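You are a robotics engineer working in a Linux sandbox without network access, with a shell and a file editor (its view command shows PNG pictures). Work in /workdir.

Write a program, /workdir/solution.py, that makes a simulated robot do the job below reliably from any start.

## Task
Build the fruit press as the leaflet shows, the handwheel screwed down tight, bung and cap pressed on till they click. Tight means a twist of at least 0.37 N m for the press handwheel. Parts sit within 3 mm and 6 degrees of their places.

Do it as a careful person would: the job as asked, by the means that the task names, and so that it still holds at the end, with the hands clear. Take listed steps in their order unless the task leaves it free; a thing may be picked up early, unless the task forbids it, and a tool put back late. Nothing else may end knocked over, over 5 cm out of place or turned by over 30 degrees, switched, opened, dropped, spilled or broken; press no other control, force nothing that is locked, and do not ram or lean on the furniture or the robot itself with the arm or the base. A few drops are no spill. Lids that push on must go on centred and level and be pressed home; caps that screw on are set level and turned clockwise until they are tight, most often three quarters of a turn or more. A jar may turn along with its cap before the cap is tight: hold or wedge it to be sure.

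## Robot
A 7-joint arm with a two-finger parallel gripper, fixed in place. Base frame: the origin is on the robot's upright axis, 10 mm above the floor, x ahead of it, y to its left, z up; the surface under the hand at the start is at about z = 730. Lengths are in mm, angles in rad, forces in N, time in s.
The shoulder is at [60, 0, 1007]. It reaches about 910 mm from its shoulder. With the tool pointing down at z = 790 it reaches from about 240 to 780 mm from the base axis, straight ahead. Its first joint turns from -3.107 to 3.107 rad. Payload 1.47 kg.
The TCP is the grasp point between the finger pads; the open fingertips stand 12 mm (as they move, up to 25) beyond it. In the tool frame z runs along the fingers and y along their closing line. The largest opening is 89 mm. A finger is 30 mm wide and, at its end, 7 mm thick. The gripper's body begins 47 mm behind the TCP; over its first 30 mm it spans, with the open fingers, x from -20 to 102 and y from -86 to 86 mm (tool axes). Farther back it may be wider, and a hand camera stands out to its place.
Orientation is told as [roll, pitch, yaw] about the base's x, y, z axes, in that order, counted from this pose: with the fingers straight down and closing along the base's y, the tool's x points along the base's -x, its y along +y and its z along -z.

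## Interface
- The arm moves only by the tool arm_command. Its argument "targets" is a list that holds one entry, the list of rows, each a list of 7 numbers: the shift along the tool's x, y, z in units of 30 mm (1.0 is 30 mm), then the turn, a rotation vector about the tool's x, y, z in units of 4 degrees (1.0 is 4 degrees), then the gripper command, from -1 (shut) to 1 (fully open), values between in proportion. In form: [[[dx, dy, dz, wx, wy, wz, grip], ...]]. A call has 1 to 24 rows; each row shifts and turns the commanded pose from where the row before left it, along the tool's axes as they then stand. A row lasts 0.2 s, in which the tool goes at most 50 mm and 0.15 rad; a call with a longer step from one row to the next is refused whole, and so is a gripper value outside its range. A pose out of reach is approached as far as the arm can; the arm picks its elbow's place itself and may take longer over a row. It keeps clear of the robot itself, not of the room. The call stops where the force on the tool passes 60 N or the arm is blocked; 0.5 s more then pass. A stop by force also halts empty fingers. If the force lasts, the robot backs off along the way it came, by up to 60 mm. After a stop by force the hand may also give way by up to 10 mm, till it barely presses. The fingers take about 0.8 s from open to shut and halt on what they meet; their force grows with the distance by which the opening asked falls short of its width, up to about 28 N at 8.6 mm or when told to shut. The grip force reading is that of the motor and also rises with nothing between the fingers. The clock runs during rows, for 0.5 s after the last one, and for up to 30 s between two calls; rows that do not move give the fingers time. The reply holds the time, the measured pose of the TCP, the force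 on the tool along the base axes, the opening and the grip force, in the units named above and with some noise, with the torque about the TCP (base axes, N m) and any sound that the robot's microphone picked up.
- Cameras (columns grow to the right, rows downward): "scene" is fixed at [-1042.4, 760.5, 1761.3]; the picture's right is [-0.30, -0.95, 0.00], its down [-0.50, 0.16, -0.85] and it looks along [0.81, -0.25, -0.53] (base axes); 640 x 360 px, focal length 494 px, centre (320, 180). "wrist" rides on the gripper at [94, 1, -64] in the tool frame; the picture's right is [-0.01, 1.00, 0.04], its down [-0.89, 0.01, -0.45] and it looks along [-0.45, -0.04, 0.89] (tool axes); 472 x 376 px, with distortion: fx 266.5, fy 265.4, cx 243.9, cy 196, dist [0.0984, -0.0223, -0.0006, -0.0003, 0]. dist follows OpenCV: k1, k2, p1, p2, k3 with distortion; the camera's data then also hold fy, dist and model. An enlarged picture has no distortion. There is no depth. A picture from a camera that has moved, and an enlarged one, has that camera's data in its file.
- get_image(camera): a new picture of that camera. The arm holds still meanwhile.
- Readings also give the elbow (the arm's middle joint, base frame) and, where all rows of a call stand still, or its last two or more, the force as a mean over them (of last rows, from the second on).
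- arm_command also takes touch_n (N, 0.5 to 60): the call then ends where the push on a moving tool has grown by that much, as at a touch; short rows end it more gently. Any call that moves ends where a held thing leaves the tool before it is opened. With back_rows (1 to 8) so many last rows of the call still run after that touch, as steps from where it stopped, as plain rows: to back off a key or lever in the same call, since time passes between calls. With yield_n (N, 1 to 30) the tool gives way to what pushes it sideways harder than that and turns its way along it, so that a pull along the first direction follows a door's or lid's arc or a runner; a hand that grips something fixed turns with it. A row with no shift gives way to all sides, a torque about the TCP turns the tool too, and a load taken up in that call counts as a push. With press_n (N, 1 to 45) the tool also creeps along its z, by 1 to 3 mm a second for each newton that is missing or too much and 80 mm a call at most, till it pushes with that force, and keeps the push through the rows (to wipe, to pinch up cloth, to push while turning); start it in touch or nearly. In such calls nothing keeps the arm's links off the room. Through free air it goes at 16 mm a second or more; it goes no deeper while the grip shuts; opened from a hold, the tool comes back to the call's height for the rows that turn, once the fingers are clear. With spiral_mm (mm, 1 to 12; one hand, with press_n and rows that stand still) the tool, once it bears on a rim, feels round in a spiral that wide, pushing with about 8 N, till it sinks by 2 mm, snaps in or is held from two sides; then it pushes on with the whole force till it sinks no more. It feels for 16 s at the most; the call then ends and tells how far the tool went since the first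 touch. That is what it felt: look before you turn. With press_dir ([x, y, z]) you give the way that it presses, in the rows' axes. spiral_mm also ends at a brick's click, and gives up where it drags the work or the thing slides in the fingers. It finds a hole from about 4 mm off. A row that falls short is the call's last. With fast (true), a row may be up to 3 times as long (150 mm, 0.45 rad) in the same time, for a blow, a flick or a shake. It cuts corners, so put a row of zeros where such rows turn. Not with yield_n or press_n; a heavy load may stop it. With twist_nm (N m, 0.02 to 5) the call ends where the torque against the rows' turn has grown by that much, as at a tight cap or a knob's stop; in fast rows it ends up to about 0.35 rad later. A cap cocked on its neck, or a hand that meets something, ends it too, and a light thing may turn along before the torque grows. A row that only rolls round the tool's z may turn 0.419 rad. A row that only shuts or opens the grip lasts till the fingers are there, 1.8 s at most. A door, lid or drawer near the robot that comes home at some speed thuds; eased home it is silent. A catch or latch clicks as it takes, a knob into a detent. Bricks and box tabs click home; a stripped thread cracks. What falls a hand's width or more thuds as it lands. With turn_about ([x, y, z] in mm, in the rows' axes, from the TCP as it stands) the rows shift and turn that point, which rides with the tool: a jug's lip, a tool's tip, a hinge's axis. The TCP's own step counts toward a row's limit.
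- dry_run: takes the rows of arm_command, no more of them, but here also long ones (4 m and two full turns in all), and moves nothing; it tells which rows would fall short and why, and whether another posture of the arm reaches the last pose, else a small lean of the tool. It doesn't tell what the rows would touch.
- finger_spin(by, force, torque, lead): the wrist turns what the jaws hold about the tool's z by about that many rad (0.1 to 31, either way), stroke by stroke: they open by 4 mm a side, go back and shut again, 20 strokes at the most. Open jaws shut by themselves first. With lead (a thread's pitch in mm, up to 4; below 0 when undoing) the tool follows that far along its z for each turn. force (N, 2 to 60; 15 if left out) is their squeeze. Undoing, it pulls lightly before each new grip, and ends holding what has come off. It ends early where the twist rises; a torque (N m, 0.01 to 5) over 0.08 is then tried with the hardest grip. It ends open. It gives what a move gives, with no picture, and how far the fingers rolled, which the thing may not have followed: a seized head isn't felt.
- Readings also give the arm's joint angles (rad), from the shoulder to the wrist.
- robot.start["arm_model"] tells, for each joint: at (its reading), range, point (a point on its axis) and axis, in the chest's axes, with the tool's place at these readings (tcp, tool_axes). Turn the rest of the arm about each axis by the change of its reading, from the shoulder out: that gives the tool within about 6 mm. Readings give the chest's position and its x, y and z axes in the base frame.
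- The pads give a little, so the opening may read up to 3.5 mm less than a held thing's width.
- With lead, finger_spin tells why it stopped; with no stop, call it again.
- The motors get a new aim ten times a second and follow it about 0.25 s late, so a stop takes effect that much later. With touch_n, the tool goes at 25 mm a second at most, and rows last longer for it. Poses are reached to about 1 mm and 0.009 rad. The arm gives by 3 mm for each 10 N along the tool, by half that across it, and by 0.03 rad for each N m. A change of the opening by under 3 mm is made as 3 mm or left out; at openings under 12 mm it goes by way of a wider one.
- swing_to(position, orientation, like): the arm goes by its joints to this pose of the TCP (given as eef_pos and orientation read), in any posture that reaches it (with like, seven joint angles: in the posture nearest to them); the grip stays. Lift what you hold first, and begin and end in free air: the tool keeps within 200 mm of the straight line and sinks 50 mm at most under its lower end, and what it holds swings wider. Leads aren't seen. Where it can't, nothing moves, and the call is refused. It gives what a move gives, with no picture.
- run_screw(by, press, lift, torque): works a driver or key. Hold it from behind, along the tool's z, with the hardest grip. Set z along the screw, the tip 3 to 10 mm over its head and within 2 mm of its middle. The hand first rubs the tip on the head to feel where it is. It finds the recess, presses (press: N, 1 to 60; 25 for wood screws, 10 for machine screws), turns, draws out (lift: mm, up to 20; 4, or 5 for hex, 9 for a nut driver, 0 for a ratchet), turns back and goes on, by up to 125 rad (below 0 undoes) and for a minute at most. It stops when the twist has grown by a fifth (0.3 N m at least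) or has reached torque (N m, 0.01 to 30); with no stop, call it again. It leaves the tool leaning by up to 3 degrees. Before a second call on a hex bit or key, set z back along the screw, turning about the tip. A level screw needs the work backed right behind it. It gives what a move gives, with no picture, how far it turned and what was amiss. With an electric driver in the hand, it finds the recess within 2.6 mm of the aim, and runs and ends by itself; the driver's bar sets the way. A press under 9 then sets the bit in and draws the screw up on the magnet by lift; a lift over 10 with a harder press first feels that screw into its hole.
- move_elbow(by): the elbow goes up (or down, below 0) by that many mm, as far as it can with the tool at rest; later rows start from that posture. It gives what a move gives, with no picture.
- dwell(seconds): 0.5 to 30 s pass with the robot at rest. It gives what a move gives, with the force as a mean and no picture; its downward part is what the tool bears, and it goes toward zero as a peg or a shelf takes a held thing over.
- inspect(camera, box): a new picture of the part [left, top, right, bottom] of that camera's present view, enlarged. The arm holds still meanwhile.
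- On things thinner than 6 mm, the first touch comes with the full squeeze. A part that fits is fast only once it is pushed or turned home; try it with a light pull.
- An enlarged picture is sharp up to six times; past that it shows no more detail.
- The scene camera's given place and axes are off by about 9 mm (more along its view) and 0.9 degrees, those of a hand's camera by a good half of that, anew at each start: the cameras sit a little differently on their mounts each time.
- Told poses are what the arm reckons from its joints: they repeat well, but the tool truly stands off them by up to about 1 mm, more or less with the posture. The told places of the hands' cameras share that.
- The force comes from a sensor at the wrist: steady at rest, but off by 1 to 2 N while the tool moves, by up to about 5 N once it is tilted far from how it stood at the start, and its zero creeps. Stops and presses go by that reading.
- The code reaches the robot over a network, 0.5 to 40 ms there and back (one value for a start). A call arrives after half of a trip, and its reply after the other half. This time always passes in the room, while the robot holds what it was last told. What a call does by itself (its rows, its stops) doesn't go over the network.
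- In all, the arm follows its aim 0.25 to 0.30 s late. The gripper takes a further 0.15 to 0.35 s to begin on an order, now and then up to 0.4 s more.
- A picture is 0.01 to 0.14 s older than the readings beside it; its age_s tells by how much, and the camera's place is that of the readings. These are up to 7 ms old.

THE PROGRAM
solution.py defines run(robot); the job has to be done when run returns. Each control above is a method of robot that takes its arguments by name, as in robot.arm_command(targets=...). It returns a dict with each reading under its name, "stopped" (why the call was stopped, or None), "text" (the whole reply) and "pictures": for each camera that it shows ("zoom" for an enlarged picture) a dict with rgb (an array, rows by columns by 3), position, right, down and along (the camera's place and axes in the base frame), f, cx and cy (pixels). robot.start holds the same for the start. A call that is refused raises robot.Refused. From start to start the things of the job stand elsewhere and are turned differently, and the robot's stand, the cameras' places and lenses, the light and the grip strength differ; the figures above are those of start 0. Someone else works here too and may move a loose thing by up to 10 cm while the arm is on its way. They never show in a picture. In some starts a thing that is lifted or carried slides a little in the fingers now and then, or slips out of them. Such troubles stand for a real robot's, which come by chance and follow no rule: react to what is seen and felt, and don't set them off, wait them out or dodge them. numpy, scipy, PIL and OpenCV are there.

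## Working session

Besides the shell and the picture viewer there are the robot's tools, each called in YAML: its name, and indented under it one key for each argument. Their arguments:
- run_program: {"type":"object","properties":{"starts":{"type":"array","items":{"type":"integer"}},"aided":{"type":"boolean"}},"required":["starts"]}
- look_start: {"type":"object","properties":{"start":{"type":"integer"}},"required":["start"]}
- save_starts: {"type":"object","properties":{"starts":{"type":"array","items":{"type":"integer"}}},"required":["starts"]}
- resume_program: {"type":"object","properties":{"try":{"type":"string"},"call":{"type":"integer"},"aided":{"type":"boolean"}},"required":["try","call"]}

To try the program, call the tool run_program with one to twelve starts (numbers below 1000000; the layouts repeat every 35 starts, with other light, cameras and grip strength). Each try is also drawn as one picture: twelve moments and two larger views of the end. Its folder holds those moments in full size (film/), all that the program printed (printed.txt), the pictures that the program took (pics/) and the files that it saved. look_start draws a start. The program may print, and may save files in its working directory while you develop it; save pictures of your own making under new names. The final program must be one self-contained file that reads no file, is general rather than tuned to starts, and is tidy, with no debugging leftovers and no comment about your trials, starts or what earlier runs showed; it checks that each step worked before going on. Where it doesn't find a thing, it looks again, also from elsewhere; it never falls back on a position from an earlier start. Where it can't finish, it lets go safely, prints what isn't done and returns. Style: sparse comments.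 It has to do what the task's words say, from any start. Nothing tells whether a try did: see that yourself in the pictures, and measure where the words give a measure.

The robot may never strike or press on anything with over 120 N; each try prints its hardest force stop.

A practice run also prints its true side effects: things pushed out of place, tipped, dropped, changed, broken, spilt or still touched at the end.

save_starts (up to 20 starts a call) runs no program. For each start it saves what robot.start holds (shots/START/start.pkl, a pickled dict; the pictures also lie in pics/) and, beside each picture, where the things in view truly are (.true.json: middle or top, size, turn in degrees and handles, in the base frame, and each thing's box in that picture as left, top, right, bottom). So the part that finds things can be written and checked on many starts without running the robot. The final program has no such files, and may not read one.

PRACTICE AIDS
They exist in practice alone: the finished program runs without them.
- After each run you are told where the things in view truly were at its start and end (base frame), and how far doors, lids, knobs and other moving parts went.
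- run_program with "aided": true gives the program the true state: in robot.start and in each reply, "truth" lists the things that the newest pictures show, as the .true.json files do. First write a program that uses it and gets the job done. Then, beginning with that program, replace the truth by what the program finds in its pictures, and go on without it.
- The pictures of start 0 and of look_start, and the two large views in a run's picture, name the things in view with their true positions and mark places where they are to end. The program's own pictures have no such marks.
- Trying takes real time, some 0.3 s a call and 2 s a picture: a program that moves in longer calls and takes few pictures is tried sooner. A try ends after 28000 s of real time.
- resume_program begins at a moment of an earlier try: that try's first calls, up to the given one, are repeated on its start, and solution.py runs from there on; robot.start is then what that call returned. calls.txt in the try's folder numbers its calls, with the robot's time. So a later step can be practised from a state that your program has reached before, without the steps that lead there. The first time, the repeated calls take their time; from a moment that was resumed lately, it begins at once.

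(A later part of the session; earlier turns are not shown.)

```bash
cd /workdir && cat dev/src/d_solids.py dev/src/e_find.py dev/src/f_bench.py
```

```text
class Box:
    def __init__(self, low, high):
        self.middle = (np.array(low, float) + high) / 2
        self.half = abs(self.middle - low)

    def corners(self, grow=0.0):
        return self.middle + (self.half + grow) * CORNERS

    def distance(self, points):
        d = abs(points - self.middle) - self.half
        return np.linalg.norm(d.clip(0), axis=-1) + d.max(-1).clip(None, 0)

    def surface(self, spacing):
        steps = [np.linspace(-1, 1, int(2 * half / spacing) + 2) for half in self.half]
        lattice = np.array(list(itertools.product(*steps)))
        return self.middle + self.half * lattice[abs(lattice).max(1) == 1]

    def edges(self, eye, spacing):
        """Rows of point and direction along the edges."""
        rows = []
        for axis, along in enumerate(np.eye(3)):
            starts = self.corners()[CORNERS[:, axis] < 0]
            length = 2 * self.half[axis]
            points = (starts[:, None] + fractions(length, spacing) * length * along).reshape(-1, 3)
            rows.append(np.hstack([points, 0 * points + along]))
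        return np.vstack(rows)


class Tube:
    def __init__(self, outer, inner, bottom, top):
        self.outer, self.inner, self.bottom, self.top = outer, inner, bottom, top

    def distance(self, points):
        r, z = np.hypot(points[..., 0], points[..., 1]), points[..., 2]
        across = np.maximum(r - self.outer, self.inner - r) if self.inner else r - self.outer
        along = np.maximum(z - self.top, self.bottom - z)
        return np.hypot(across.clip(0), along.clip(0)) + np.maximum(across, along).clip(None, 0)

    def edges(self, eye, spacing):
        rows = []
        for r, z in itertools.product({self.outer, self.inner} - {0}, (self.bottom, self.top)):
            a = 2 * np.pi * fractions(2 * np.pi * r, spacing)[:, 0]
            rows.append(np.c_[r * heading(a) + z * UP, heading(a + np.pi / 2)])
        if np.hypot(*eye[:2]) > self.outer:
            z = self.bottom + (self.top - self.bottom) * fractions(self.top - self.bottom, spacing)
            for side in (-1, 1):
                a = np.arctan2(eye[1], eye[0]) + side * np.arccos(self.outer / np.hypot(*eye[:2]))
                rows.append(np.c_[self.outer * heading(a) + z * UP, 0 * z + UP])
        return np.vstack(rows)


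class Copies:
    """A solid put at a pose, and repeated evenly round the z axis."""

    def __init__(self, solid, pose=Pose(), count=1):
        self.solid, self.pose, self.count = solid, pose, count

    def distance(self, points):
        if self.count > 1:
            angle = wrap(np.arctan2(points[..., 1], points[..., 0]) * self.count) / self.count
            points = np.hypot(points[..., :1], points[..., 1:2]) * heading(angle) + points * UP
        return self.solid.distance(self.pose.inv() @ points)

    def edges(self, eye, spacing):
        rows = []
        for k in range(self.count):
            pose = Pose(R=yawed(2 * np.pi * k / self.count)) @ self.pose
            own = self.solid.edges(pose.inv() @ eye, spacing)
            rows.append(np.c_[pose @ own[:, :3], own[:, 3:] @ pose.R.T])
        return np.vstack(rows)


def fractions(length, spacing):
    n = int(length / spacing) + 1
    return (np.arange(n)[:, None] + 0.5) / n


# Shapes at the kit's nominal size; the true size is measured on the base.
FLOOR, SOCKET_TOP, SOCKET_RADIUS, DRAIN_RADIUS, DRAIN_TOP, SPINDLE_TOP = 33.0, 47.0, 57.0, 84.0, 42.7, 188.0
RACK_SLOTS = [np.array([x, y, 6.0]) for x in (-84, -42, 0, 42, 84) for y in (-32, 32)]
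STAVE = Box([-4.7, -13.7, 0.3], [4.7, 13.7, 89.7])
RACK = Box([-105, -64, 0], [105, 64, 19])
SHAPES = {
    "base": [Tube(106.6, 100.7, 28, 51.5), Tube(103, 0, 29, FLOOR), Tube(6, 0, 30, 186.6), Tube(4.6, 0, 180, SPINDLE_TOP),
             Copies(Tube(11.1, 8.55, 30, DRAIN_TOP), Pose([DRAIN_RADIUS, 0, 0])),
             *[Copies(Box([x0, y0, 30], [x1, y1, SOCKET_TOP]), count=10) for x0, x1, y0, y1 in
               ((62.8, 67.2, -8.7, 8.7), (47, 51.4, -8.7, 8.7), (53, 61, 14.9, 17.3), (53, 61, -17.3, -14.9))]],
    "bung": [Tube(10.35, 0, 9, 36), Tube(8, 0, 1.2, 38), Tube(6.8, 0, 0, 5)],
    "drain grid": [Tube(43.5, 9, 0, 2.6), Tube(11.8, 7, 0, 16)],
    "stave": [STAVE],
    "hoop": [Tube(65.5, 54.7, 17.5, 20.5), Tube(69, 65, 0, 18)],
    "pressing plate": [Tube(48, 12, 0, 13), Tube(17.4, 6.7, 0, 60)],
    "block": [Tube(25.7, 6.8, 0, 20)],
    "thrust ring": [Tube(17, 6.6, 0, 8)],
    "handwheel": [Tube(13.7, 6.2, 0, 18), Copies(Tube(6.6, 0, 0, 18), Pose([21.3, 0, 0]), 6)],
    "cap": [Tube(10.65, 0, 0, 20)],
    "rack": [RACK],
    "full rack": [RACK, *[Copies(STAVE, Pose(slot)) for slot in RACK_SLOTS]],
    "leaflet": [Copies(Box([0, -240, 0], [5, 240, 340]), Pose(R=turn([0, 29 * DEG, 0]))), Box([100, -230, 0], [230, 230, 170])],
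}


class Thing:
    def __init__(self, kind, pose, size):
        self.kind, self.pose, self.size = kind, pose, size
        self.solids = SHAPES[kind]
        self.frame = np.vstack([solid.edges(UP, 6.0)[:, :3] for solid in self.solids])
        self.bounds = Box(self.frame.min(0), self.frame.max(0))
        self.mapped = None, None, None
        self.faint = False

    def at(self, points):
        return self.pose @ (self.size * np.asarray(points, float))

    @property
    def middle(self):
        return self.at(self.bounds.middle)

    @property
    def radius(self):
        return self.size * np.linalg.norm(self.frame - self.bounds.middle, axis=1).max()

    def distance(self, points):
        own = self.pose.inv() @ points / self.size
        return self.size * np.min([solid.distance(own) for solid in self.solids], axis=0)

    def outline(self, eye, spacing, others=()):
        """Points and directions of the edges that show from eye."""
        own_eye = self.pose.inv() @ eye / self.size
        edges = np.vstack([solid.edges(own_eye, spacing) for solid in self.solids])
        points, along = self.at(edges[:, :3]), edges[:, 3:] @ self.pose.R.T
        rays = unit(eye - points)
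        shows = np.linalg.norm(np.cross(along, rays), axis=1) > 0.3
        for thing in (self, *others):
            nearest = ((thing.middle - points) * rays).sum(1)
            miss = np.linalg.norm(points + nearest[:, None] * rays - thing.middle, axis=1)
            chord = np.sqrt((thing.radius ** 2 - miss ** 2).clip(0))
            way = (nearest - chord).clip(0)
            for k in range(30):
                live = np.flatnonzero(shows & (way < nearest + chord))
                if not len(live):
                    break
                gap = thing.distance(points[live] + way[live, None] * rays[live])
                shows[live] = gap > -0.1
                way[live] += np.maximum(gap + 0.3, 0.7 + 0.25 * k)
        return points[shows], along[shows]

    def heights(self):
        """The corner and the heights of a map of the thing from above, in cells of 1 mm."""
        if self.mapped[0] is not self.pose:
            points = self.at(self.frame)
            low, high = points.min(0), points.max(0)
            grid = level_grid((low - 20).round(), high + 20, 1.0, high[2])
            probes = grid.reshape(-1, 3)
            live = np.arange(len(probes))
            while len(live):
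                gap = self.distance(probes[live])
                probes[live, 2] -= gap.clip(0)
                probes[live[probes[live, 2] < low[2]], 2] = 0
                live = live[(gap > 0.4) & (probes[live, 2] > 0)]
            self.mapped = self.pose, grid[0, 0, :2].astype(int), grid[..., 2].astype(np.float32)
        return self.mapped[1:]


def fingertip(opening):
    """How far the fingertips stand beyond the TCP."""
    return float(np.interp(opening, [25, 50, 70, 89], [25.5, 23.3, 19.3, 12.9]))


def finger_solids(opening):
    tip, y = fingertip(opening), opening / 2
    parts = ((15, y, y + 7, tip - 18, tip), (16, y, y + 13, tip - 62, tip - 15),
             (17, y * 0.7, y + 26, tip - 75, tip - 42))
    return [Box([-x, side * y0, z0], [x, side * y1, z1]) for x, y0, y1, z0, z1 in parts for side in (-1, 1)]


@functools.lru_cache(None)
def hand_cloud(opening):
    """Points on the fingers, the gripper's body and the flange."""
    body = [Box([-21, -50, -46], [21, 50, -80]), Box([-38, -53, -100], [38, 53, -150]),
            Box([-58, -35, -73], [-20, 35, -118]), Box([-17, -opening / 2 - 40, -40], [17, opening / 2 + 40, -85]),
            Box([-48, -48, -150], [48, 48, -290])]
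    return np.vstack([box.surface(4) for box in finger_solids(opening)] + [box.surface(9) for box in body])
class EdgeMap:
    """Edge directions on level planes over a patch of the table, fused from many views."""

    def __init__(self, views, low, high, table, pitch=1.5):
        self.grid, self.pitch, self.levels = level_grid(low, high, pitch, table), pitch, {}
        self.views, self.windows = views, []
        for view in views:
            seen = view.sample(self.grid[::8, ::8])[1] | view.sample(self.grid[::8, ::8] + 100 * UP)[1]
            x, y, w, h = 8 * np.array(cv2.boundingRect(seen.astype(np.uint8)))
            if min(w, h) > 8:
                self.windows.append((view, np.s_[y:y + h, x:x + w]))

    def level(self, z):
        """Doubled edge angles as two channels, then the colour as three."""
        if z not in self.levels:
            total = np.zeros(self.grid.shape[:2] + (6,), np.float32)
            for view, window in self.windows:
                tone, usable = view.sample(self.grid[window] + z * UP)
                gx, gy = cv2.Sobel(tone, -1, 1, 0) / 4, cv2.Sobel(tone, -1, 0, 1) / 4
                xx, yy, xy = (np.einsum("ijk,ijk->ij", a, b) for a, b in ((gx, gx), (gy, gy), (gx, gy)))
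                energy = np.maximum(xx + yy, 0.5 * cv2.dilate(xx + yy, None)) + 0.015
                usable = cv2.erode(usable.astype(np.float32), None)
                total[window] += usable[..., None] * np.dstack([(xx - yy) / energy, 2 * xy / energy, tone, usable])
            self.levels[z] = total[..., :5] / np.maximum(total[..., 5:], min(len(self.windows), 1.4) or 1)
        return self.levels[z]

    def tint(self, colour, width):
        """From 0 to 1, how far patches up to that width stand out toward a colour."""
        kernel = np.ones((int(width / self.pitch),) * 2, np.uint8)
        image = blur(self.level(12)[..., 2:] @ colour, 3 / self.pitch)
        ground = cv2.morphologyEx(image, cv2.MORPH_OPEN, kernel)
        usual = np.median([np.median(view.tone[::8, ::8] @ colour) for view in self.views])
        excess = image - ground - (ground - usual - 0.4).clip(0)
        return blur(excess, width / self.pitch / 14).clip(0, 1) ** 2

    def correlate(self, image, points, weights):
        cells = points[:, :2] / self.pitch
        half = int(abs(cells).max()) + 2
        x, y = (cells.round().astype(int) + half).T
        result = []
        for channel, weight in zip(cv2.split(image), weights):
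            kernel = np.zeros((2 * half + 1,) * 2, np.float32)
            np.add.at(kernel, (y, x), weight)
            result.append(cv2.filter2D(channel, -1, kernel, borderType=cv2.BORDER_CONSTANT))
        return result

    def match(self, points, along):
        """For each cell, how well an outline round the origin fits when shifted there."""
        doubled = 2 * np.arctan2(along[:, 0], -along[:, 1])
        heights, score = 3 * (points[:, 2] / 3).round(), 0
        for z in np.unique(heights):
            here = heights == z
            if here.mean() > 0.04:
                weights = np.cos(doubled[here]), np.sin(doubled[here])
                score = score + sum(self.correlate(self.level(z)[..., :2], points[here], weights))
        return score / len(points)

    def candidates(self, model, yaws, count, weight=1.0):
        """The best places and their scores for a thing that rests as the model does."""
        points, along = model.outline(1e4 * UP, self.pitch)
        best, best_yaw = np.zeros(self.grid.shape[:2]), 0
        for yaw in yaws:
            score = self.match(points @ yawed(-yaw), along @ yawed(-yaw)) * weight
            best, best_yaw = np.maximum(best, score), np.where(score > best, yaw, best_yaw)
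        found = []
        for _ in range(count):
            _, score, _, (x, y) = cv2.minMaxLoc(best)
            found.append((score, Thing(model.kind, Pose(self.grid[y, x], yawed(best_yaw[y, x])) @ model.pose, model.size)))
            cv2.circle(best, (x, y), int(15 / self.pitch), 0, -1)
        return found


def edge_profiles(thing, view, reach, others):
    """Colour steps across the thing's outline, and how shift, turn and growth move that outline."""
    points, along = thing.outline(view.camera.p, 0.7 if thing.kind == "stave" else np.clip(thing.radius / 30, 1, 2.5), others)
    rays = unit(points - view.camera.p)
    across = unit(np.cross(rays, along))
    line = points[:, None] + np.linspace(-1.2, 1.2, 49)[:, None] * reach * across[:, None]
    if not len(points):
        return np.zeros((0, 41)), np.zeros((0, 7))
    tones, usable = zip(*[view.sample(line + step * along[:, None]) for step in (-0.8, -0.4, 0, 0.4, 0.8)])
    tone = cv2.GaussianBlur(np.mean(tones, 0), (7, 1), 1.2)
    lag = int(np.clip(round(10 / reach), 1, 4))
    steps = np.linalg.norm(np.roll(tone, lag, 1) - np.roll(tone, -lag, 1), axis=2)[:, 4:-4]
    arm = points - thing.pose.p
    motion = np.c_[across, np.cross(arm, across), (arm * across).sum(1)]
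    keep = np.all(usable, axis=(0, 2))
    return steps[keep], motion[keep]


def fit(thing, views, freedom, reaches=(4, 2, 1.5), others=()):
    """Moves thing onto its edges in the views, and returns the share of its outline that shows.

    The rows of freedom are likely changes: shift, turn about the thing's origin and growth.
    """
    views = [view for view in views if view.sample(thing.at(thing.frame)[None])[1].mean() > 0.1]
    if not views:
        return 0.0
    done, support = np.zeros(len(freedom)), 0.0
    random = np.random.default_rng(0)
    for reach in reaches:
        steps, motion = map(np.vstack, zip(*[edge_profiles(thing, view, reach, others) for view in views]))
        if len(steps) < 12:
            return 0.0
        slope, rows, pitch = motion @ freedom.T, np.arange(len(steps)), reach / 20
        merit = steps / (steps.max(1, keepdims=True) + 0.08)
        merit = np.pad(merit - merit.mean(1, keepdims=True), ((0, 0), (1, 1)))
        spread = np.linalg.cholesky(np.linalg.inv(slope.T @ slope / len(slope) * (4 / reach) ** 2 + np.eye(len(done))))
        some, x = rows[::len(rows) // 700 + 1], np.zeros(len(done))
        for scale in (1, 0.5, 0.2):
            trials = np.vstack([x, x + scale * random.normal(size=(500, len(x))) @ spread.T])
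            cells = (slope[some] @ trials.T / pitch + 21.5).clip(0, 42).astype(int)
            x = trials[np.argmax(merit[some[:, None], cells].mean(0) - 0.002 * ((trials + done) ** 2).sum(1))]
        left, middle, right = steps[:, :-2], steps[:, 1:-1], steps[:, 2:]
        places = pitch * (np.arange(-19, 20) + (right - left) / np.maximum(4 * middle - 2 * (left + right), 1e-6))
        peaks = ((middle > left) & (middle >= right)) * middle / (0.5 * middle.max(1, keepdims=True) + 0.5 * middle + 0.05)
        for _ in range(6):
            near = peaks / (1 + ((places - (slope @ x)[:, None]) / (0.3 * reach)) ** 2) ** 2
            pick = near.argmax(1)
            weighted = slope.T * near[rows, pick] * 200 / len(rows)
            x = np.linalg.solve(weighted @ slope + np.eye(len(x)), weighted @ places[rows, pick] - done)
        change, done, support = x @ freedom, done + x, near[rows, pick].mean()
        thing.pose = Pose(thing.pose.p + change[:3], turn(change[3:6]) @ thing.pose.R)
        thing.size *= 1 + change[6]
    return support


def freedom(level=0.0, height=0.0, tilt=0.0, yaw=0.0, growth=0.0):
    rows = np.diag([level, level, height, tilt, tilt, yaw, growth])
    return rows[rows.any(1)]
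# The colour by which a part stands out from the table, and how wide that patch is at most.
TINTS = {"pressing plate": ((12, -12, 0), 120), "block": ((12, -12, 0), 65), "thrust ring": ((0, 5, -5), 50),
         "handwheel": ((-0.4,) * 3, 70), "bung": ((-0.35,) * 3, 45), "drain grid": ((-0.8,) * 3, 22),
         "cap": ((1.6, -1.6, 0), 36)}
SYMMETRY = {"full rack": 2, "stave": 2, "handwheel": 6}


class Relief:
    """The heights of everything on the table, grown by a margin."""
    LOW, HIGH = np.array([-900, -1400]), np.array([1500, 1400])

    def __init__(self, things, table, margin):
        self.heights = np.full((self.HIGH - self.LOW)[::-1], table + 1, np.float32)
        kernel = cv2.getStructuringElement(cv2.MORPH_ELLIPSE, (2 * margin + 1,) * 2)
        for thing in things:
            corner, patch = thing.heights()
            x, y = corner - self.LOW
            window = self.heights[y:y + patch.shape[0], x:x + patch.shape[1]]
            np.maximum(window, cv2.dilate(patch, kernel) + margin, out=window)

    def overlap(self, points):
        """How far the points have to rise to be clear."""
        x, y = (points[:, :2].round().astype(int).clip(self.LOW, self.HIGH - 1) - self.LOW).T
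        return (self.heights[y, x] - points[:, 2]).max()


class Bench:
    """What is known to be on the table."""

    def __init__(self):
        self.table, self.size, self.base, self.things = 740.0, 1.0, None, []

    def find_base(self, views, near):
        edges = EdgeMap(views, near - 140, near + 140, self.table)
        close = apart(edges.grid, near) < 25
        sizes = np.arange(0.88, 1.12, 0.01)
        scores = [edges.candidates(Thing("base", Pose(), size), [0], 1, close)[0][0] for size in sizes]
        model = Thing("base", Pose(), sizes[np.argmax(scores)])
        score, self.base = edges.candidates(model, np.arange(0, 360, 2) * DEG, 1, close)[0]
        if score < 0.35:
            raise Trouble("the base was not found")
        fit(self.base, views, freedom(level=2, height=0.2, yaw=0.03, growth=0.01))
        self.size = self.base.size
        self.things = [self.base]

    def all(self, kind):
        return [thing for thing in self.things if thing.kind == kind]

    def relief(self, margin, without=()):
        return Relief([thing for thing in self.things if thing not in without], self.table, margin)

    def find_leaflet(self, views):
        """By its foot: a long step from wood to white behind the base."""
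        centre = self.base.pose.p
        edges = EdgeMap(views, centre - 520, centre + 520, self.table, 3.0)
        white = edges.level(0)[..., 2:] @ np.float32([-0.5, 0, 1.5])
        white[white < 1] = white.max()
        foot = np.array([[x, y, 0] for x in (-7, -4, 4, 7) for y in range(-213, 214, 3)])
        best = -np.inf, None
        for yaw in azimuth(centre) + np.arange(-30, 31) * DEG:
            ahead, aside, _ = np.moveaxis((edges.grid - centre) @ yawed(yaw), 2, 0)
            step = edges.correlate(white, foot @ yawed(-yaw), [np.sign(foot[:, 0])])[0]
            _, score, _, (x, y) = cv2.minMaxLoc(step * (abs(ahead - 225) < 100) * (abs(aside) < 150))
            if score > best[0]:
                best = score, Pose(edges.grid[y, x], yawed(yaw))
        self.things.append(Thing("leaflet", best[1], 1.0))

    def spot(self, kind, edges, rest=np.eye(3), height=0.0, without=()):
        """A score and the likeliest place for such a thing, where no other is known to be."""
        model = Thing(kind, Pose(R=rest), self.size)
        model.pose += UP * (height - model.at(model.frame)[:, 2].min()) - model.middle * [1, 1, 0]
        narrow, wide = np.sort(np.ptp(model.at(model.frame)[:, :2], axis=0))
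        x, y = np.moveaxis(edges.grid[..., :2].astype(int) - Relief.LOW, 2, 0)
        free = self.relief(0, without).heights[y, x] < self.table + height + 2
        room = cv2.distanceTransform(free.astype(np.uint8), cv2.DIST_L2, 5)
        weight = (room > 0.42 * narrow / edges.pitch) & (abs(apart(edges.grid, SHOULDER) - 580) < 370)
        if kind in TINTS:
            weight = weight * edges.tint(*TINTS[kind])
        lying = bool(model.pose.tilt > 1)
        span = 2 * np.pi / (1 if lying else SYMMETRY.get(kind, 360))
        found = []
        for score, thing in edges.candidates(model, np.arange(0, span, min(0.26, 16 / wide)), 3, weight):
            half_turn = Pose(thing.middle, yawed(np.pi)) @ Pose(-thing.middle)
            for twin in [thing] + lying * [Thing(kind, half_turn @ thing.pose, self.size)]:
                found.append((score * fit(twin, edges.views, freedom(level=3, yaw=0.1)), twin))
        return max(found, key=lambda entry: entry[0])
```

```bash
cd /workdir && cat dev/src/g_mover.py dev/src/h_handler.py
```

```text
BALL = unit(Box([-1, -1, -1], [1, 1, 0]).surface(0.3))


class Mover:
    """Takes the hand from place to place, clear of what is on the table."""

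    def __init__(self, robot):
        self.arm = Arm(robot)
        self.camera = HandCamera(self.arm)
        self.bench = Bench()
        self.held, self.hold = None, None
        housing = self.camera.mount @ Box([-25, -22, -26], [25, 22, 4]).surface(8)
        bracket = np.linspace([30, 0, -118], self.camera.mount @ [0, 0, -20], 8)[:, None] + CORNERS * [8, 6, 8]
        self.camera_cloud = np.vstack([housing, *bracket])

    def cloud(self, pose, *openings):
        """Points on the hand, its camera, the wrist and the near end of the forearm."""
        wrist, posture = wrist_centre(pose), upright_posture(pose)
        elbow = SHOULDER + 298 * yawed(posture[0]) @ turn([0, posture[1] + 0.177, 0]) @ UP
        joints = np.vstack([np.linspace(pose @ [0, 0, -247], wrist, 3), np.linspace(wrist, elbow, 8)[1:4]])
        hand = np.vstack([self.camera_cloud] + [hand_cloud(round(opening)) for opening in openings])
        return np.vstack([pose @ hand, *(joints[:, None] + 58 * BALL)])

    def straight_path(self, goal):
        a, b = to_arm_coordinates(self.arm.aim), to_arm_coordinates(goal)
        d = b - a
        steps = max(np.hypot(d[0] * max(a[1], b[1]), d[1]) / 30, np.linalg.norm([d[0] + d[3], d[4], d[5]]) / 0.125)
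        return np.linspace(a, b, 3 * int(steps) + 4)

    def can_reach(self, goal):
        return self.arm.can_follow([within_reach(c) for c in self.straight_path(goal + 60 * UP)[3::3]] + [goal])

    def route(self, goal, openings):
        """Poses from above here to above the goal, as low as is safe."""
        path, relief = self.straight_path(goal), self.bench.relief(12, [self.held])
        for _ in range(2):
            for c in path:
                pose = within_reach(c)
                c[2] += max(0, relief.overlap(np.vstack([self.cloud(pose, *openings), pose @ self.load()])))
        z = maximum_filter1d(path[:, 2], 7)
        path[:, 2] = np.minimum(np.maximum.accumulate(z), np.maximum.accumulate(z[::-1])[::-1])
        return [within_reach(c) for c in path[::3]]

    def rise(self, height):
        arm = self.arm
        if height > 2:
            arm.follow([within_reach(to_arm_coordinates(arm.aim + UP * height * k / 3)) for k in (1, 2, 3)], 18)

    def load(self):
        return self.hold @ (self.held.size * self.held.frame) if self.held else np.zeros((0, 3))

    def untwist(self):
        """Straightens the arm's posture, well above everything since the tool sways meanwhile."""
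        arm, bench = self.arm, self.bench
        points = np.vstack([self.cloud(arm.aim, arm.width), arm.aim @ self.load()])
        print("   untwist", arm.reply["joint angles"])  #dbg
        self.rise(50 + max(bench.relief(18, [self.held]).overlap(points), bench.table + 200 - points[:, 2].min()))
        arm.straighten()

    def go(self, goal, opening=None):
        """Rises, crosses and comes down to the goal."""
        arm = self.arm
        if abs(arm.reply["joint angles"][2]) > 1.2:
            self.untwist()
        for tries_left in (2, 1, 0):
            poses = self.route(goal, [arm.width] if opening is None else np.linspace(arm.width, opening, 3))
            try:
                self.rise(poses[0].p[2] - arm.aim.p[2])
                if opening is not None:
                    arm.grip = opening / 44.5 - 1
                arm.follow(poses[1:], 34)
                break
            except OutOfReach:
                if not tries_left:
                    raise
                self.untwist()
        if np.linalg.norm(poses[-1].p - goal.p) > 0.3:
            arm.follow([goal], 16)

    def standpoints(self, target, distance, angles):
        """Goes to one viewpoint after another, leaving out those that are out of reach."""
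        relief = self.bench.relief(12, [self.held])
        for roll, slant in angles:
            pose = within_reach(to_arm_coordinates(self.camera.standpoint(target, distance, roll, slant)))
            pose += UP * max(0, relief.overlap(self.cloud(pose, 89)))
            if self.can_reach(pose):
                self.go(pose, 89)
                yield pose

    def size_up_base(self):
        """Finds the base, and calibrates the hand camera on the table round it."""
        bench, camera = self.bench, self.camera
        self.arm.follow([self.arm.aim + UP * max(0, bench.table + 370 - self.arm.aim.p[2])])
        self.arm.straighten()
        scene = View(self.arm.robot.get_image(camera="scene")["pictures"]["scene"], Pose())
        centre = reddest_disc([scene], bench.table + 45)[0]
        behind = Pose(centre * [1, 1, 0] + bench.table * UP, yawed(azimuth(centre))) @ Pose([110, 0, 0])
        bench.things = [Thing("leaflet", behind, 1.1)]
        wide, close = [], []
        for _ in self.standpoints(centre, 380, [(2.2, 0), (1.1, 0.35), (0, 0), (0, 0.3), (-1.1, 0.35), (-2.2, 0), (-1.5, -0.35)]):
            wide.append(camera.take())
            close.append(camera.zoom(centre, 130))
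        tiles = self.scan(azimuth(centre), 65 * DEG)
        camera.correction, bench.table = calibrate(wide + tiles, centre, bench.table)
        for view in close:
            view.camera = view.told @ camera.correction
        bench.find_base(close, reddest_disc(wide, bench.table + 45)[0])
        bench.find_leaflet(wide + tiles)
        return tiles

    def scan(self, middle, half_angle):
        tiles = []
        for angle in np.linspace(middle + half_angle, middle - half_angle, int(half_angle / 0.11) + 1):
            pose = Pose(polar(angle + 0.12, 560, self.bench.table + 400), hand_axes(angle + 0.12 - np.pi / 2, 0.2))
            try:
                self.go(pose, 89)
            except OutOfReach:
                continue
            tiles += [self.camera.take((0, 0, 0.55, 0.55)), self.camera.take((0.45, 0, 1, 0.55))]
        return tiles
Grasp = collections.namedtuple("Grasp", "tool width opening cost")

# For upright parts: the width between the pads, the height of the fingertips, and the hand's leans in degrees.
GRIPS = {
    "bung": (20.5, 20, (0,)), "drain grid": (23.6, 7.5, (38,)), "pressing plate": (34.8, 43, (35, 41)),
    "block": (51.4, 6, (35, 43, 50)), "thrust ring": (34, 2, (0, 30, 45)), "handwheel": (50.1, 4, (0,)),
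    "cap": (21.3, 6, (0,)), "stave": (10, 76, (25,)), "hoop": (15.3, 14.5, (0,)),
}
LYING, ON_EDGE = turn([0, np.pi / 2, 0]), turn([np.pi / 2, 0, 0])
RESTS = {"bung": [LYING, np.eye(3)], "cap": [np.eye(3), LYING], "stave": [LYING, ON_EDGE, np.eye(3)]}
FOUND = 0.05
FAR_LEANS = (0, 20, 35, 45, 52)


def pinch(point, yaw, lean, width, inset=12.0):
    """The tool pose that has point on the fingertips' edge, near its low corner."""
    axes = hand_axes(yaw, lean)
    return Pose(point - axes @ [-inset * np.clip(lean / 0.43, -1, 1), 0, fingertip(width)], axes)


def grasps(thing, leans=None):
    """Ways to take an upright part, with the tool's pose in the part's frame."""
    width, height, own_leans = GRIPS[thing.kind]
    width, height = width * thing.size, height * thing.size
    yaws = np.linspace(0, 2 * np.pi, SYMMETRY.get(thing.kind, 24), endpoint=False)
    for (rank, lean), yaw, slack in itertools.product(enumerate(leans or own_leans), yaws, (14, 7)):
        point = UP * max(height, 2 + 8 * np.sin(lean * DEG) * (lean < 25) + 3 * np.sin(lean * DEG))
        if thing.kind == "stave":
            tool = pinch(point, yaw + np.pi / 2, lean * DEG, width, 4.5)
        elif thing.kind == "hoop":
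            for side in (-1, 1):
                tool = pinch(point + 61.2 * thing.size * heading(yaw + side * np.pi / 2), yaw, lean * DEG, width)
                yield Grasp(tool, width, width + slack, rank + 7 / slack)
            continue
        else:
            tool = pinch(point, yaw, lean * DEG, width, 12 if thing.kind != "handwheel" else 9)
        yield Grasp(tool, width, width + slack, rank + 7 / slack)


def lying_grasps(thing, table):
    """Ways to take a part that lies on its side: across it, or by its ends."""
    axis = thing.pose.R[:, 2]
    along, length = np.arctan2(axis[1], axis[0]), 2 * thing.bounds.half[2] * thing.size
    corners = thing.at(thing.frame)
    for quarter, lean, share in itertools.product(range(4), (57, 45, -33, 0, 30), (0.6, 0.7, 0.8, 0.9)):
        if quarter % 2 and (length > 60 or share > 0.6):
            continue
        yaw = along + quarter * np.pi / 2
        width = np.ptp(corners @ heading(yaw + np.pi / 2))
        point = thing.pose @ [0, 0, length * (0.5 if quarter % 2 else share)]
        point[2] = max(table, point[2] - thing.middle[2] + corners[:, 2].min()) + 2
        tool = thing.pose.inv() @ pinch(point, yaw, lean * DEG, width, 15)
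        for slack in (14, 7):
            yield Grasp(tool, width, width + slack, 7 / slack + 3 * share + 3 * (quarter % 2))


def turned(pose, count):
    return [pose @ Pose(R=yawed(2 * np.pi * k / count)) for k in range(count)]


class Handler(Mover):
    """Picks parts up and puts them down."""

    def awkwardness(self, pose, openings, reliefs):
        """A cost for working at this pose; infinite where the hand cannot be."""
        if not in_reach(pose):
            return np.inf
        cloud = self.cloud(pose, *openings)
        tight = next((cost for cost, relief in reliefs if relief.overlap(cloud) <= 0), np.inf)
        return tight + 0.2 * to_arm_coordinates(pose)[3] ** 2 + max(0, stretch(pose) - 615) / 15

    def plan(self, thing, options, goals, ignore=()):
        """The best grasp that can bring thing to one of the goals, and that goal; or None."""
        margins = ((0, 8), (1, 4), (3, 2), (8, 0))
        around = [(cost, self.bench.relief(margin, [thing])) for cost, margin in margins]
        there = [(cost, self.bench.relief(margin, [thing, *ignore])) for cost, margin in margins]
        options = [(g.cost + self.awkwardness(thing.pose @ g.tool, (g.width, g.opening), around), g) for g in options]
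        plans = []
        for cost, grasp in sorted(options, key=lambda option: option[0]):
            if cost == np.inf or len({id(plan[1]) for plan in plans}) > 5:
                break
            for goal in goals:
                total = cost + self.awkwardness(goal @ grasp.tool, (grasp.width, grasp.width + 7), there)
                if total < np.inf:
                    plans.append((total, grasp, goal))
        refused = set()
        for total, grasp, goal in sorted(plans, key=lambda plan: plan[0]):
            if len(refused) > 8 or refused & {id(grasp), id(goal)}:
                continue
            if not self.can_reach(thing.pose @ grasp.tool):
                refused.add(id(grasp))
            elif not self.can_reach(goal @ grasp.tool):
                refused.add(id(goal))
            else:
                print("   plan %.1f" % total, to_arm_coordinates(thing.pose @ grasp.tool), to_arm_coordinates(goal @ grasp.tool))  #dbg
                return grasp, goal
        return None

    def others(self, thing):
        return [other for other in self.bench.things if other is not thing and apart(other.middle, thing.middle) < 200]

    def check_place(self, thing):
        """Refines where a part is from a close look, just before it is gripped."""
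        view = self.camera.zoom(thing.middle, thing.radius + 12)
        seen = Thing(thing.kind, thing.pose, thing.size)
        turns = thing.kind in SYMMETRY or thing.pose.tilt > 1
        loose = freedom(level=2, height=0.6, yaw=0.08 * turns, tilt=0.015 * (thing.kind == "stave"), growth=0.01)
        support = fit(seen, [view], loose, (7, 3, 1.5), self.others(thing))
        print("   check", thing.kind, "%.2f" % support, seen.middle - thing.middle, "yaw %.1f tilt %.1f s %.3f" % (np.linalg.norm(turn_vector(seen.pose.R @ thing.pose.R.T)) / DEG, seen.pose.tilt / DEG, seen.size / thing.size))  #dbg
        dump("check", [view], [seen], self.others(thing))  #dbg
        if support < (0.15 if thing.faint else 0.4):
            raise Missing(f"the {thing.kind} does not show where it was")
        thing.pose = Pose(thing.pose.p, seen.pose.R)
        thing.pose += (seen.middle - thing.middle) * [1, 1, 0]

    def look_for(self, thing, near):
        """Finds a part again that was moved or has fallen."""
        bench = self.bench
        near = near * [1, 1, 0] + bench.table * UP
        views = [self.camera.zoom(near, 170) for _ in self.standpoints(near, 330, [(1.2, 0.3), (0, 0), (-1.2, 0.3)])]
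        for everywhere in (False, True):
            edges = self.table_edges(self.scan(azimuth(bench.base.pose.p), 80 * DEG)) if everywhere else EdgeMap(views, near - 190, near + 190, bench.table)
            found = [bench.spot(thing.kind, edges, rest, 0.0, [thing]) for rest in RESTS.get(thing.kind, [np.eye(3)])]
            score, seen = max(found, key=lambda entry: entry[0])
            print("   look_for", thing.kind, ["%.2f" % f[0] for f in found], seen.middle, seen.middle - near)  #dbg
            dump("look", views, [seen])  #dbg
            if score > FOUND:
                thing.faint = apart(seen.middle, thing.middle) < 4
                thing.pose = seen.pose
                return
        raise Trouble(f"the {thing.kind} cannot be found")

    def table_edges(self, tiles):
        middle = azimuth(self.bench.base.pose.p)
        reach = np.array([polar(middle + angle, radius, 0) for angle in np.linspace(-1.3, 1.3, 9) for radius in (200, 950)])
        return EdgeMap(tiles, reach.min(0), reach.max(0), self.bench.table, 2.0)

    def take(self, thing, grasp):
        arm = self.arm
        clear = np.ptp(thing.at(thing.frame)[:, 2]).clip(0, 22) + 4
        self.go(thing.pose @ grasp.tool + (clear + 22) * UP, grasp.opening)
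        self.check_place(thing)
        pose = thing.pose @ grasp.tool
        arm.follow([pose + clear * UP], 12)
        if arm.feel(-clear * UP, 5) and arm.pose.p[2] > pose.p[2] + 2:
            raise Missing(f"the fingers met something beside the {thing.kind}")
        arm.jaws(0)
        print("   grip w %.1f of %.1f" % (arm.width, grasp.width), pose.inv() @ arm.pose.p, arm.force)  #dbg
        if not -4.5 < arm.width - grasp.width < 2.5:
            arm.jaws(grasp.opening)
            raise Missing(f"the fingers did not close on the {thing.kind}")
        self.held, self.hold = thing, grasp.tool.inv() + (arm.pose.inv() @ pose.p) * [1, 0, 1]

    def check_hold(self):
        """Measures how the held part sits in the fingers."""
        thing, tool = self.held, self.arm.pose
        thing.pose = tool @ self.hold
        view = self.camera.zoom(thing.middle, thing.radius + 15)
        x, y, z = tool.R.T
        lever, sag = thing.pose.p - tool @ [0, 0, 18], 0.03 if thing.kind == "hoop" else 0.003
        loose = np.array([np.r_[shift + np.cross(spin, lever), spin, 0] for shift, spin in (
            (x, 0 * x), (z, 0 * x), (0.3 * y, 0 * x), (0 * x, 0.04 * y), (0 * x, sag * x), (0 * x, 0.003 * z))])
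        seen = Thing(thing.kind, thing.pose, thing.size)
        support = fit(seen, [view], np.vstack([loose, freedom(growth=0.01)]), (6, 3, 1.5), self.others(thing))
        print("   hold", "%.2f" % support, "foot", (seen.pose.p - thing.pose.p) @ yawed(tool.yaw), "turn", turn_vector(seen.pose.R @ thing.pose.R.T) @ tool.R / DEG, "s %.3f" % (seen.size / thing.size))  #dbg
        dump("hold", [view], [seen], self.others(thing))  #dbg
        thing.pose = seen.pose
        self.hold = tool.inv() @ seen.pose

    def let_go(self, pose, slack=8):
        self.held.pose, self.held = pose, None
        self.arm.jaws(self.arm.width + slack)
        self.rise(self.bench.relief(12).overlap(self.cloud(self.arm.aim, self.arm.width)))

    def clear_spots(self, thing):
        """Roomy places on the table, well within reach."""
        bench = self.bench
        grid = level_grid(bench.base.pose.p - 600, bench.base.pose.p + 600, 15, bench.table).reshape(-1, 3)
        grid = grid[[cv2.pointPolygonTest(bench.extent, p[:2], True) > -10 for p in grid]]
        relief = bench.relief(0, [thing])
        room = cv2.distanceTransform((relief.heights < bench.table + 2).astype(np.uint8), cv2.DIST_L2, 5)
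        x, y = (grid[:, :2].astype(int) - Relief.LOW).T
        room = room[y, x] - thing.bounds.half[:2].max()
        merit = room.clip(None, 75) - 0.2 * abs(apart(grid, SHOULDER) - 540) - 0.04 * apart(grid, thing.middle)
        merit[room < 12] = -np.inf
        while merit.max() > -np.inf:
            spot = grid[merit.argmax()]
            merit[apart(grid, spot) < 70] = -np.inf
            yield spot

    def set_down(self, goal):
        self.go(goal @ self.hold.inv() + 14 * UP)
        self.check_hold()
        self.arm.follow([goal @ self.hold.inv() + 6 * UP], 8)
        if not self.arm.feel(-12 * UP, 3, 1.5):
            raise Trouble(f"the {self.held.kind} did not meet the table")
        print("   down", (self.arm.pose @ self.hold).p - goal.p)  #dbg
        self.let_go(goal)

    def put_aside(self):
        """Stands the held part on a clear patch of the table."""
        reliefs = [(0, self.bench.relief(4, [self.held]))]
        goals = [goal for spot in itertools.islice(self.clear_spots(self.held), 3) for goal in turned(Pose(spot), 12)]
        self.set_down(min(goals, key=lambda goal: self.awkwardness(goal @ self.hold.inv() + 3 * UP, [self.arm.width + 8], reliefs)))

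    def rearrange(self, thing):
        """Stands a part up, or brings it to where it is easier to take."""
        lying = thing.pose.tilt > 1
        options = list(lying_grasps(thing, self.bench.table) if lying else grasps(thing, FAR_LEANS))
        spots = list(itertools.islice(self.clear_spots(thing), 3))
        choices = [turned(Pose(spot), 12) for spot in spots]
        if lying:
            level = Pose(R=yawed(-np.arctan2(*thing.pose.R[1::-1, 2]))) @ (thing.pose + -thing.middle * [1, 1, 0] + -self.bench.table * UP)
            choices += [[Pose(spot, yawed(azimuth(spot) + np.pi + yaw)) @ level for yaw in (0, -0.6, 0.6)] for spot in spots]
        for goals in choices:
            plan = self.plan(thing, options, goals)
            if plan:
                self.take(thing, plan[0])
                return self.set_down(plan[1])
        raise Trouble(f"the hand cannot get at the {thing.kind}")

    def fetch(self, thing, goals, ignore=()):
        """Takes a part so that it can go to one of the goals, and returns that goal."""
        for _ in range(4):
            plan = thing.pose.tilt < 1 and self.plan(thing, grasps(thing), goals, ignore)
            if plan:
                self.take(thing, plan[0])
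                return plan[1]
            self.rearrange(thing)
        raise Trouble(f"no grip was found for the {thing.kind}")
```

```bash
cd /workdir && cat dev/src/i_steps.py dev/src/z_dbg.py dev/e12.py dev/e13.py dev/build.py dev/ed.py dev/lg.sh dev/pv.py dev/dv.py dev/mock.py /tmp/m.py
```

```text
PARTS = ("hoop", "pressing plate", "block", "block", "handwheel", "thrust ring", "bung", "cap", "drain grid")
PROBES = [radius * heading(2 * np.pi * np.arange(count) / count) for radius, count in ((0, 1), (0, 1), (1.4, 6), (2.8, 12))]


class Builder(Handler):
    def take_stock(self):
        bench = self.bench
        edges = self.table_edges(self.size_up_base())
        score, rack = bench.spot("full rack", edges)
        bench.things.append(Thing("rack", rack.pose, bench.size))
        bench.things += [Thing("stave", Pose(rack.at(slot), rack.pose.R), bench.size) for slot in RACK_SLOTS]
        for kind in PARTS:
            score, thing = bench.spot(kind, edges, LYING if kind == "bung" else np.eye(3))
            print(kind, "%.2f" % score, thing.middle)  #dbg
            bench.things.append(thing)
        bench.extent = cv2.convexHull(np.vstack([thing.at(thing.frame)[:, :2] for thing in bench.things]).astype(np.float32))

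    def seat(self, height, radius=0.0, angle=0.0):
        base = self.bench.base
        return Pose(base.at(radius * heading(angle) + height * UP), base.pose.R @ yawed(angle))

    def line_up(self, goal, gap):
        """Hovers over a goal on the base, and returns the tool pose for it as the hand camera sees it."""
        base = self.bench.base
        self.go(goal @ self.hold.inv() + gap * UP)
        self.check_hold()
        seen = Thing("base", base.pose, base.size)
        views = [self.camera.zoom(base.at([0, 0, 60]), 115)]
        support = fit(seen, views, freedom(level=1, height=0.3, yaw=0.003), (3, 1.5), self.others(base))
        print("   base", "%.2f" % support, (seen.pose.p - base.pose.p) @ yawed(self.arm.pose.yaw), "%.2f" % (wrap(seen.pose.yaw - base.pose.yaw) / DEG))  #dbg
        dump("base", views, [seen], self.others(base))  #dbg
        return seen.pose @ base.pose.inv() @ goal @ self.hold.inv()

    def engage(self, mouth, depth, force, gap=10):
        """Feels the held part into, or onto, what begins at the pose mouth."""
        arm = self.arm
        for offsets in PROBES:
            tool = self.line_up(mouth, gap)
            arm.follow([tool + gap * UP, tool + 8 * UP], 14)
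            for offset in offsets:
                arm.follow([tool + offset + 3.5 * UP], 5)
                touched = arm.feel(-(3.5 + depth) * UP, force, 1.2)
                print("   probe", offset, touched, (arm.pose.p - tool.p) @ yawed(tool.yaw), arm.force)  #dbg
                if not touched or arm.pose.p[2] < tool.p[2] - 0.6 * depth:
                    return tool
                arm.follow([tool + offset + 3.5 * UP], 8)
        raise Trouble(f"the {self.held.kind} would not go in")

    def lower(self, height, force, beyond=4):
        """Lowers the held part till it bears, and returns how far its foot is above that height."""
        foot = lambda: (self.arm.pose @ self.hold).p[2] - height
        if foot() < 8 or not self.arm.feel(-(foot() - 4) * UP, force):
            self.arm.feel(-(foot() + beyond) * UP, force, 1.5)
        print("   lower %.1f" % foot(), self.arm.force)  #dbg
        return foot()

    def thread(self, thing, height):
        """Slides a part down the spindle."""
        top, seat = self.seat(SPINDLE_TOP), self.seat(height)
        deepest = {"drain grid": top + -100 * UP, "pressing plate": seat + 6 * UP}.get(thing.kind, seat)
        goal = self.fetch(thing, turned(deepest, 24))
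        self.engage(Pose(top.p, goal.R), 6, 5)
        if self.lower(deepest.p[2], 6, 4 * (deepest is seat)) > 3:
            raise Trouble(f"the {thing.kind} does not go down")
        self.let_go(Pose(seat.p, goal.R))

    def set_stave(self, thing, socket):
        seat = self.seat(FLOOR, SOCKET_RADIUS, socket * np.pi / 5)
        goal = self.fetch(thing, turned(seat, 2), [self.bench.base, *self.bench.all("stave")])
        self.engage(goal + (SOCKET_TOP - FLOOR) * thing.size * UP, 7, 8, 88)
        if self.lower(seat.p[2], 5) > 3:
            raise Trouble("the stave does not go down")
        self.let_go(goal)

    def set_hoop(self, thing):
        goal = self.fetch(thing, turned(self.seat(105.5), 20), [self.bench.base, *self.bench.all("stave")])
        self.engage(Pose(self.seat(123).p, goal.R), 7, 4)
        if self.lower(goal.p[2] + 3, 3) > 4:
            raise Trouble("the hoop does not go down")
        self.let_go(goal, 5)

    def set_bung(self, thing):
        mouth = self.seat(DRAIN_TOP, DRAIN_RADIUS)
        goal = self.fetch(thing, turned(mouth + -9 * UP, 24))
        tool = self.line_up(Pose(mouth.p, goal.R), 10)
        self.arm.follow([tool + 3.5 * UP], 8)
        self.arm.feel(-12 * UP, 4, 1.5)
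        for force in (10, 20, 30, 45, 1):
            self.arm.press(force)
            print("   press", force, self.arm.pose.p - tool.p, self.arm.force, self.arm.reply["stopped"])  #dbg
        self.let_go(goal)

    def attempt(self, step, thing, *details):
        """Does a step, and sets about it anew after a mishap."""
        for tries_left in range(2, -1, -1):
            try:
                if self.held:
                    self.put_aside()
                return step(thing, *details)
            except Trouble as trouble:
                print(f"{thing.kind}: {trouble}")
                if not tries_left:
                    raise
                if isinstance(trouble, Dropped):
                    self.held = None
                    self.look_for(thing, self.arm.pose.p)
                elif isinstance(trouble, Missing):
                    self.look_for(thing, thing.middle)
import pickle, time, traceback  #dbg
DUMPS = []  #dbg
def dump(tag, views, things, others=()):  #dbg
    pack = lambda ts: [(t.kind, t.pose.p, t.pose.R, t.size) for t in ts]  #dbg
    DUMPS.append(tag); pickle.dump(([dict(rgb=v.rgb, f=v.f, c=v.centre, p=v.camera.p, R=v.camera.R, clear=np.packbits(v.clear), tp=v.tool.p, tR=v.tool.R) for v in views], pack(things), pack(others)), open("d%03d_%s_%s.pkl" % (len(DUMPS), tag, things[0].kind.replace(" ", "")), "wb"))  #dbg
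def save_state(b, name):  #dbg
    pickle.dump(([(t.kind, t.pose.p, t.pose.R, t.size) for t in b.bench.things], b.bench.table, b.bench.extent, b.camera.correction.p, b.camera.correction.R, b.camera.lens, b.camera.told_mount.p, b.camera.told_mount.R), open(name, "wb"))  #dbg
def load_state(robot, name):  #dbg
    T, table, extent, cp, cR, lens, mp, mR = pickle.load(open(name, "rb")); robot.start["pictures"] = {"wrist": lens}  #dbg
    b = Builder(robot); B = b.bench; B.things = [Thing(k, Pose(p, R), s) for k, p, R, s in T]; B.base = B.things[0]; B.size = B.base.size; B.table = table; B.extent = extent  #dbg
    b.camera.correction = Pose(cp, cR); b.camera.told_mount = Pose(mp, mR); b.arm.grip = b.arm.width / 44.5 - 1; return b  #dbg
def run(robot):
    b=Builder(robot); t0=time.time()
    b.take_stock(); save_state(b,'state.pkl'); B=b.bench
    def say(x): print(x,b.arm.reply['t'],round(time.time()-t0),b.arm.reply['joint angles'][:3]); save_state(b,x+'.pkl')
    def peek():
        for _ in b.standpoints(B.base.at([0,0,123]),230,[(0,0)]): dump('peek',[b.camera.zoom(B.base.at([0,0,123]),85)],B.all('stave')+B.all('hoop'),B.things)
    try:
        say('bung'); b.attempt(b.set_bung,B.all('bung')[0])
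        say('grid'); b.attempt(b.thread,B.all('drain grid')[0],FLOOR)
        for k,st in enumerate(B.all('stave')):
            say('stave'); b.attempt(b.set_stave,st,k)
        peek(); say('hoop'); b.attempt(b.set_hoop,B.all('hoop')[0]); peek()
        say('plate'); b.attempt(b.thread,B.all('pressing plate')[0],49)
        for k,st in enumerate(B.all('block')):
            say('block'); b.attempt(b.thread,st,109+20*k)
        say('ring'); b.attempt(b.thread,B.all('thrust ring')[0],149); peek()
        say('wheel')
    except Trouble as t: print('FAILED',t)
    print(' '*2900)
def run(robot):
    b=load_state(robot,'/workdir/runs/027_start13/hoop.pkl'); a=b.arm; a.grip=-1; B=b.bench
    c=b.seat(123).p; hoop=B.all('hoop')[0]; hoop.pose=b.seat(110)
    tip=lambda:(a.pose@[0,0,25.5])[2]-c[2]
    def peek(ang=[(0,0)]):
        V=[b.camera.zoom(c-20*UP,85) for _ in b.standpoints(c,230,ang)]
        h=Thing('hoop',b.seat(105.5),B.size)
        s=fit(h,V,freedom(level=2,height=.5,growth=.01),(6,3,1.5),[]); print('hoop',s,h.pose.p-b.seat(105.5).p,h.size/B.size)
        dump('peek',V,B.all('stave')+[h],B.things); return (h.pose.p-c)*[1,1,0]
    top=a.aim; n=int(tip()-1.5)
    for k in range(1,n+1):
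        p=Pose(c,yawed((k<n)*(-1)**k*3*DEG))@Pose(-c)@top+-k*UP
        a.follow([p],4); print('%.1f'%tip(),a.force,end=';')
    a.jaws(a.width+14)
    a.follow([a.aim+10*UP],3)
    peek()
    a0=azimuth(c)
    for ang in (a0+np.pi/2,a0-np.pi/2,a0,a0+np.pi):
        p=pinch(c+60.5*B.size*heading(ang)+4*UP,a0,0,0)
        b.go(p+12*UP,0); a.feel(-16*UP,2,1.5); print('touch',tip())
        for F in (10,1): a.press(F)
        a.follow([a.aim+14*UP])
    hoop.pose=b.seat(105.5)
    for k in range(3):
        off=peek([(0,0),(1.3,.6),(0,.6),(-1.3,.6)])
        if np.linalg.norm(off)<1: break
        d=unit(off); yaw=a0+wrap(2*(np.arctan2(d[1],d[0])+np.pi/2-a0))/2
        p=pinch(b.seat(114).p+d*(69*B.size+7),yaw,0,0)
        b.go(p+d*10+20*UP,0); a.feel(-20*UP,3); print(a.feel(-10*d,8,1.5),a.force,a.width); a.follow([a.aim+5*d],3)
import sys,glob,re
final='final' in sys.argv
extra=[a for a in sys.argv[1:] if a.endswith('.py')]
s='\n\n'.join(open(f).read().rstrip()+'\n' for f in sorted(glob.glob('/workdir/dev/src/*.py'))+extra)
if final: s=''.join(l for l in s.splitlines(True) if '#dbg' not in l)
open('/workdir/dev/sol.py' if 'lib' in sys.argv else '/workdir/solution.py','w').write(s)
def sub(f,a,b):
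    import glob
    p,=glob.glob('/workdir/dev/src/'+f+'*'); s=open(p).read(); assert s.count(a)==1,(f,a,s.count(a)); open(p,'w').write(s.replace(a,b))
#!/bin/bash
# brief log: steps, troubles
for r in "$@"; do echo "== $r"; grep -v "^   \(plan\|check\|grip\|hold\|base\|down\|press\|lower\)\|^ *$\|probe.*False" runs/$r/printed.txt | tail -n +11 | cut -c1-150 | awk '/^(stave|block|bung|grid|hoop|plate|ring|wheel|cap) [0-9]/{printf "%s@%d ",$1,$2; n=1; next} {if(n)print ""; n=0; print}'; echo; done
# pv.py run last_n cols scale
import sys,glob,cv2
from show import *
F=sorted(glob.glob(f'/workdir/runs/{sys.argv[1]}/pics/*zoom.png'))[-int(sys.argv[2]):]
grid([gam(cv2.imread(f)[...,::-1],.8) for f in F],int(sys.argv[3]),labels=[f[-12:-9] for f in F],scale=float(sys.argv[4]))
# dv.py run cols scale pattern...
from data import *
ims=[];L=[]
for pat in sys.argv[4:]:
    for f in sorted(glob.glob(f'/workdir/runs/{sys.argv[1]}/d*{pat}*.pkl')):
        V,T,O=loaddump(f)
        for v in V:
            v.rgb=v.rgb.copy(); v.rgb[...,2][v.clear==0]|=64
            ims.append(overlay(v,T,float(sys.argv[3]),O)); L.append(f.split('/')[-1][:-4])
grid(ims,int(sys.argv[2]),labels=L)
from data import *
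import sol
class Fake:
    class Refused(Exception): pass
    def __init__(s,n):
        s.start=pickle.load(open(f'/workdir/shots/{n}/start.pkl','rb')); s.pose=Pose(s.start['eef_pos'],FINGERS_DOWN); s.w=89; s.t=0; s.calls=0; s.grab=0; s.b=None; s.worst=0
    def reply(s,stopped=None,heard=None):
        s.calls+=1
        return dict(t=round(s.t),eef_pos=s.pose.p.tolist(),orientation=Rotation.from_matrix(s.pose.R@FINGERS_DOWN).as_euler('xyz'),width=s.w,ft_force=[0,0,0],moment=[0,0,0],stopped=stopped,heard=heard,text='',**{'joint angles':[0]*7,'elbow':[100,0,1290]})
    def arm_command(s,targets,**o):
        assert 1<=len(targets[0])<=24
        for r in targets[0]:
            r=np.array(r); assert np.linalg.norm(r[:3])*30<=50 and (np.linalg.norm(r[3:6])*4*DEG<=.15 or not r[3:5].any()) and abs(r[6])<=1
            s.pose=s.pose@Pose(r[:3]*30,turn(r[3:6]*4*DEG)); s.t+=.2; s.w=max((r[6]+1)*44.5,s.grab if r[6]==-1 else 0)
            s.worst=max(s.worst,stretch(s.pose))
            if 'touch_n' in o and s.b.held and ((s.pose@s.b.hold)@(s.b.held.frame*s.b.held.size))[:,2].min()<s.b.bench.table: return s.reply('as much as was asked')
        s.t+=.5; return s.reply(heard='click' if 'press_n' in o else None)
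    def dry_run(s,targets): assert len(targets[0])<=24; s.calls+=1; return dict(text='')
    def swing_to(s,**k): return s.reply()
    def dwell(s,**k): return s.reply()
def builder(n,quiet=True):
    r=Fake(n); b=Builder(r); r.b=b; B=b.bench; T=loadfound(n)
    B.base=T[0]; B.size=B.base.size; B.table=T[1].pose.p[2]; rack=T[2]
    B.things=T[:2]+[Thing('rack',rack.pose,B.size)]+[Thing('stave',Pose(rack.at(q),rack.pose.R),B.size) for q in RACK_SLOTS]+T[3:]
    B.extent=cv2.convexHull(np.vstack([t.at(t.frame)[:,:2] for t in B.things]).astype(np.float32))
    az=azimuth(B.base.pose.p); r.pose=Pose(polar(az,500,1140),hand_axes(az)); b.arm.read(r.reply()); b.arm.resync()
    b.camera.zoom=lambda *a:None; sol.fit=lambda *a,**k:.5; sol.dump=lambda *a:None
    if quiet: sol.print=lambda *a,**k:None
    take=b.take
    def t2(thing,g): r.grab=g.width; take(thing,g); r.takes.append((thing.kind,g))
    b.take=t2; r.takes=[]
    return b,r
import sys; sys.path.insert(0,'/workdir/dev')
from mock import *
for n in (map(int,sys.argv[1:]) if sys.argv[1:] else GOOD):
  b,r=builder(n,not sys.argv[1:]); B=b.bench; t0=time.time(); out=[]
  steps=[(b.set_bung,B.all('bung')[0]),(b.thread,B.all('drain grid')[0],FLOOR)]+[(b.set_stave,st,k) for k,st in enumerate(B.all('stave'))]+[(b.set_hoop,B.all('hoop')[0]),(b.thread,B.all('pressing plate')[0],49)]+[(b.thread,st,109+20*k) for k,st in enumerate(B.all('block'))]+[(b.thread,B.all('thrust ring')[0],149),(b.thread,B.all('handwheel')[0],157),(b.thread,B.all('cap')[0],175)]
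  for f,*a in steps:
    k=len(r.takes)
    try: f(*a)
    except Trouble as t: out.append('FAIL '+str(t)); b.held=None
    if len(r.takes)-k>1: out.append(f'{a[0].kind}x{len(r.takes)-k}')
  print(n,round(r.t),r.calls,round(time.time()-t0),round(r.worst),out,flush=True)
```

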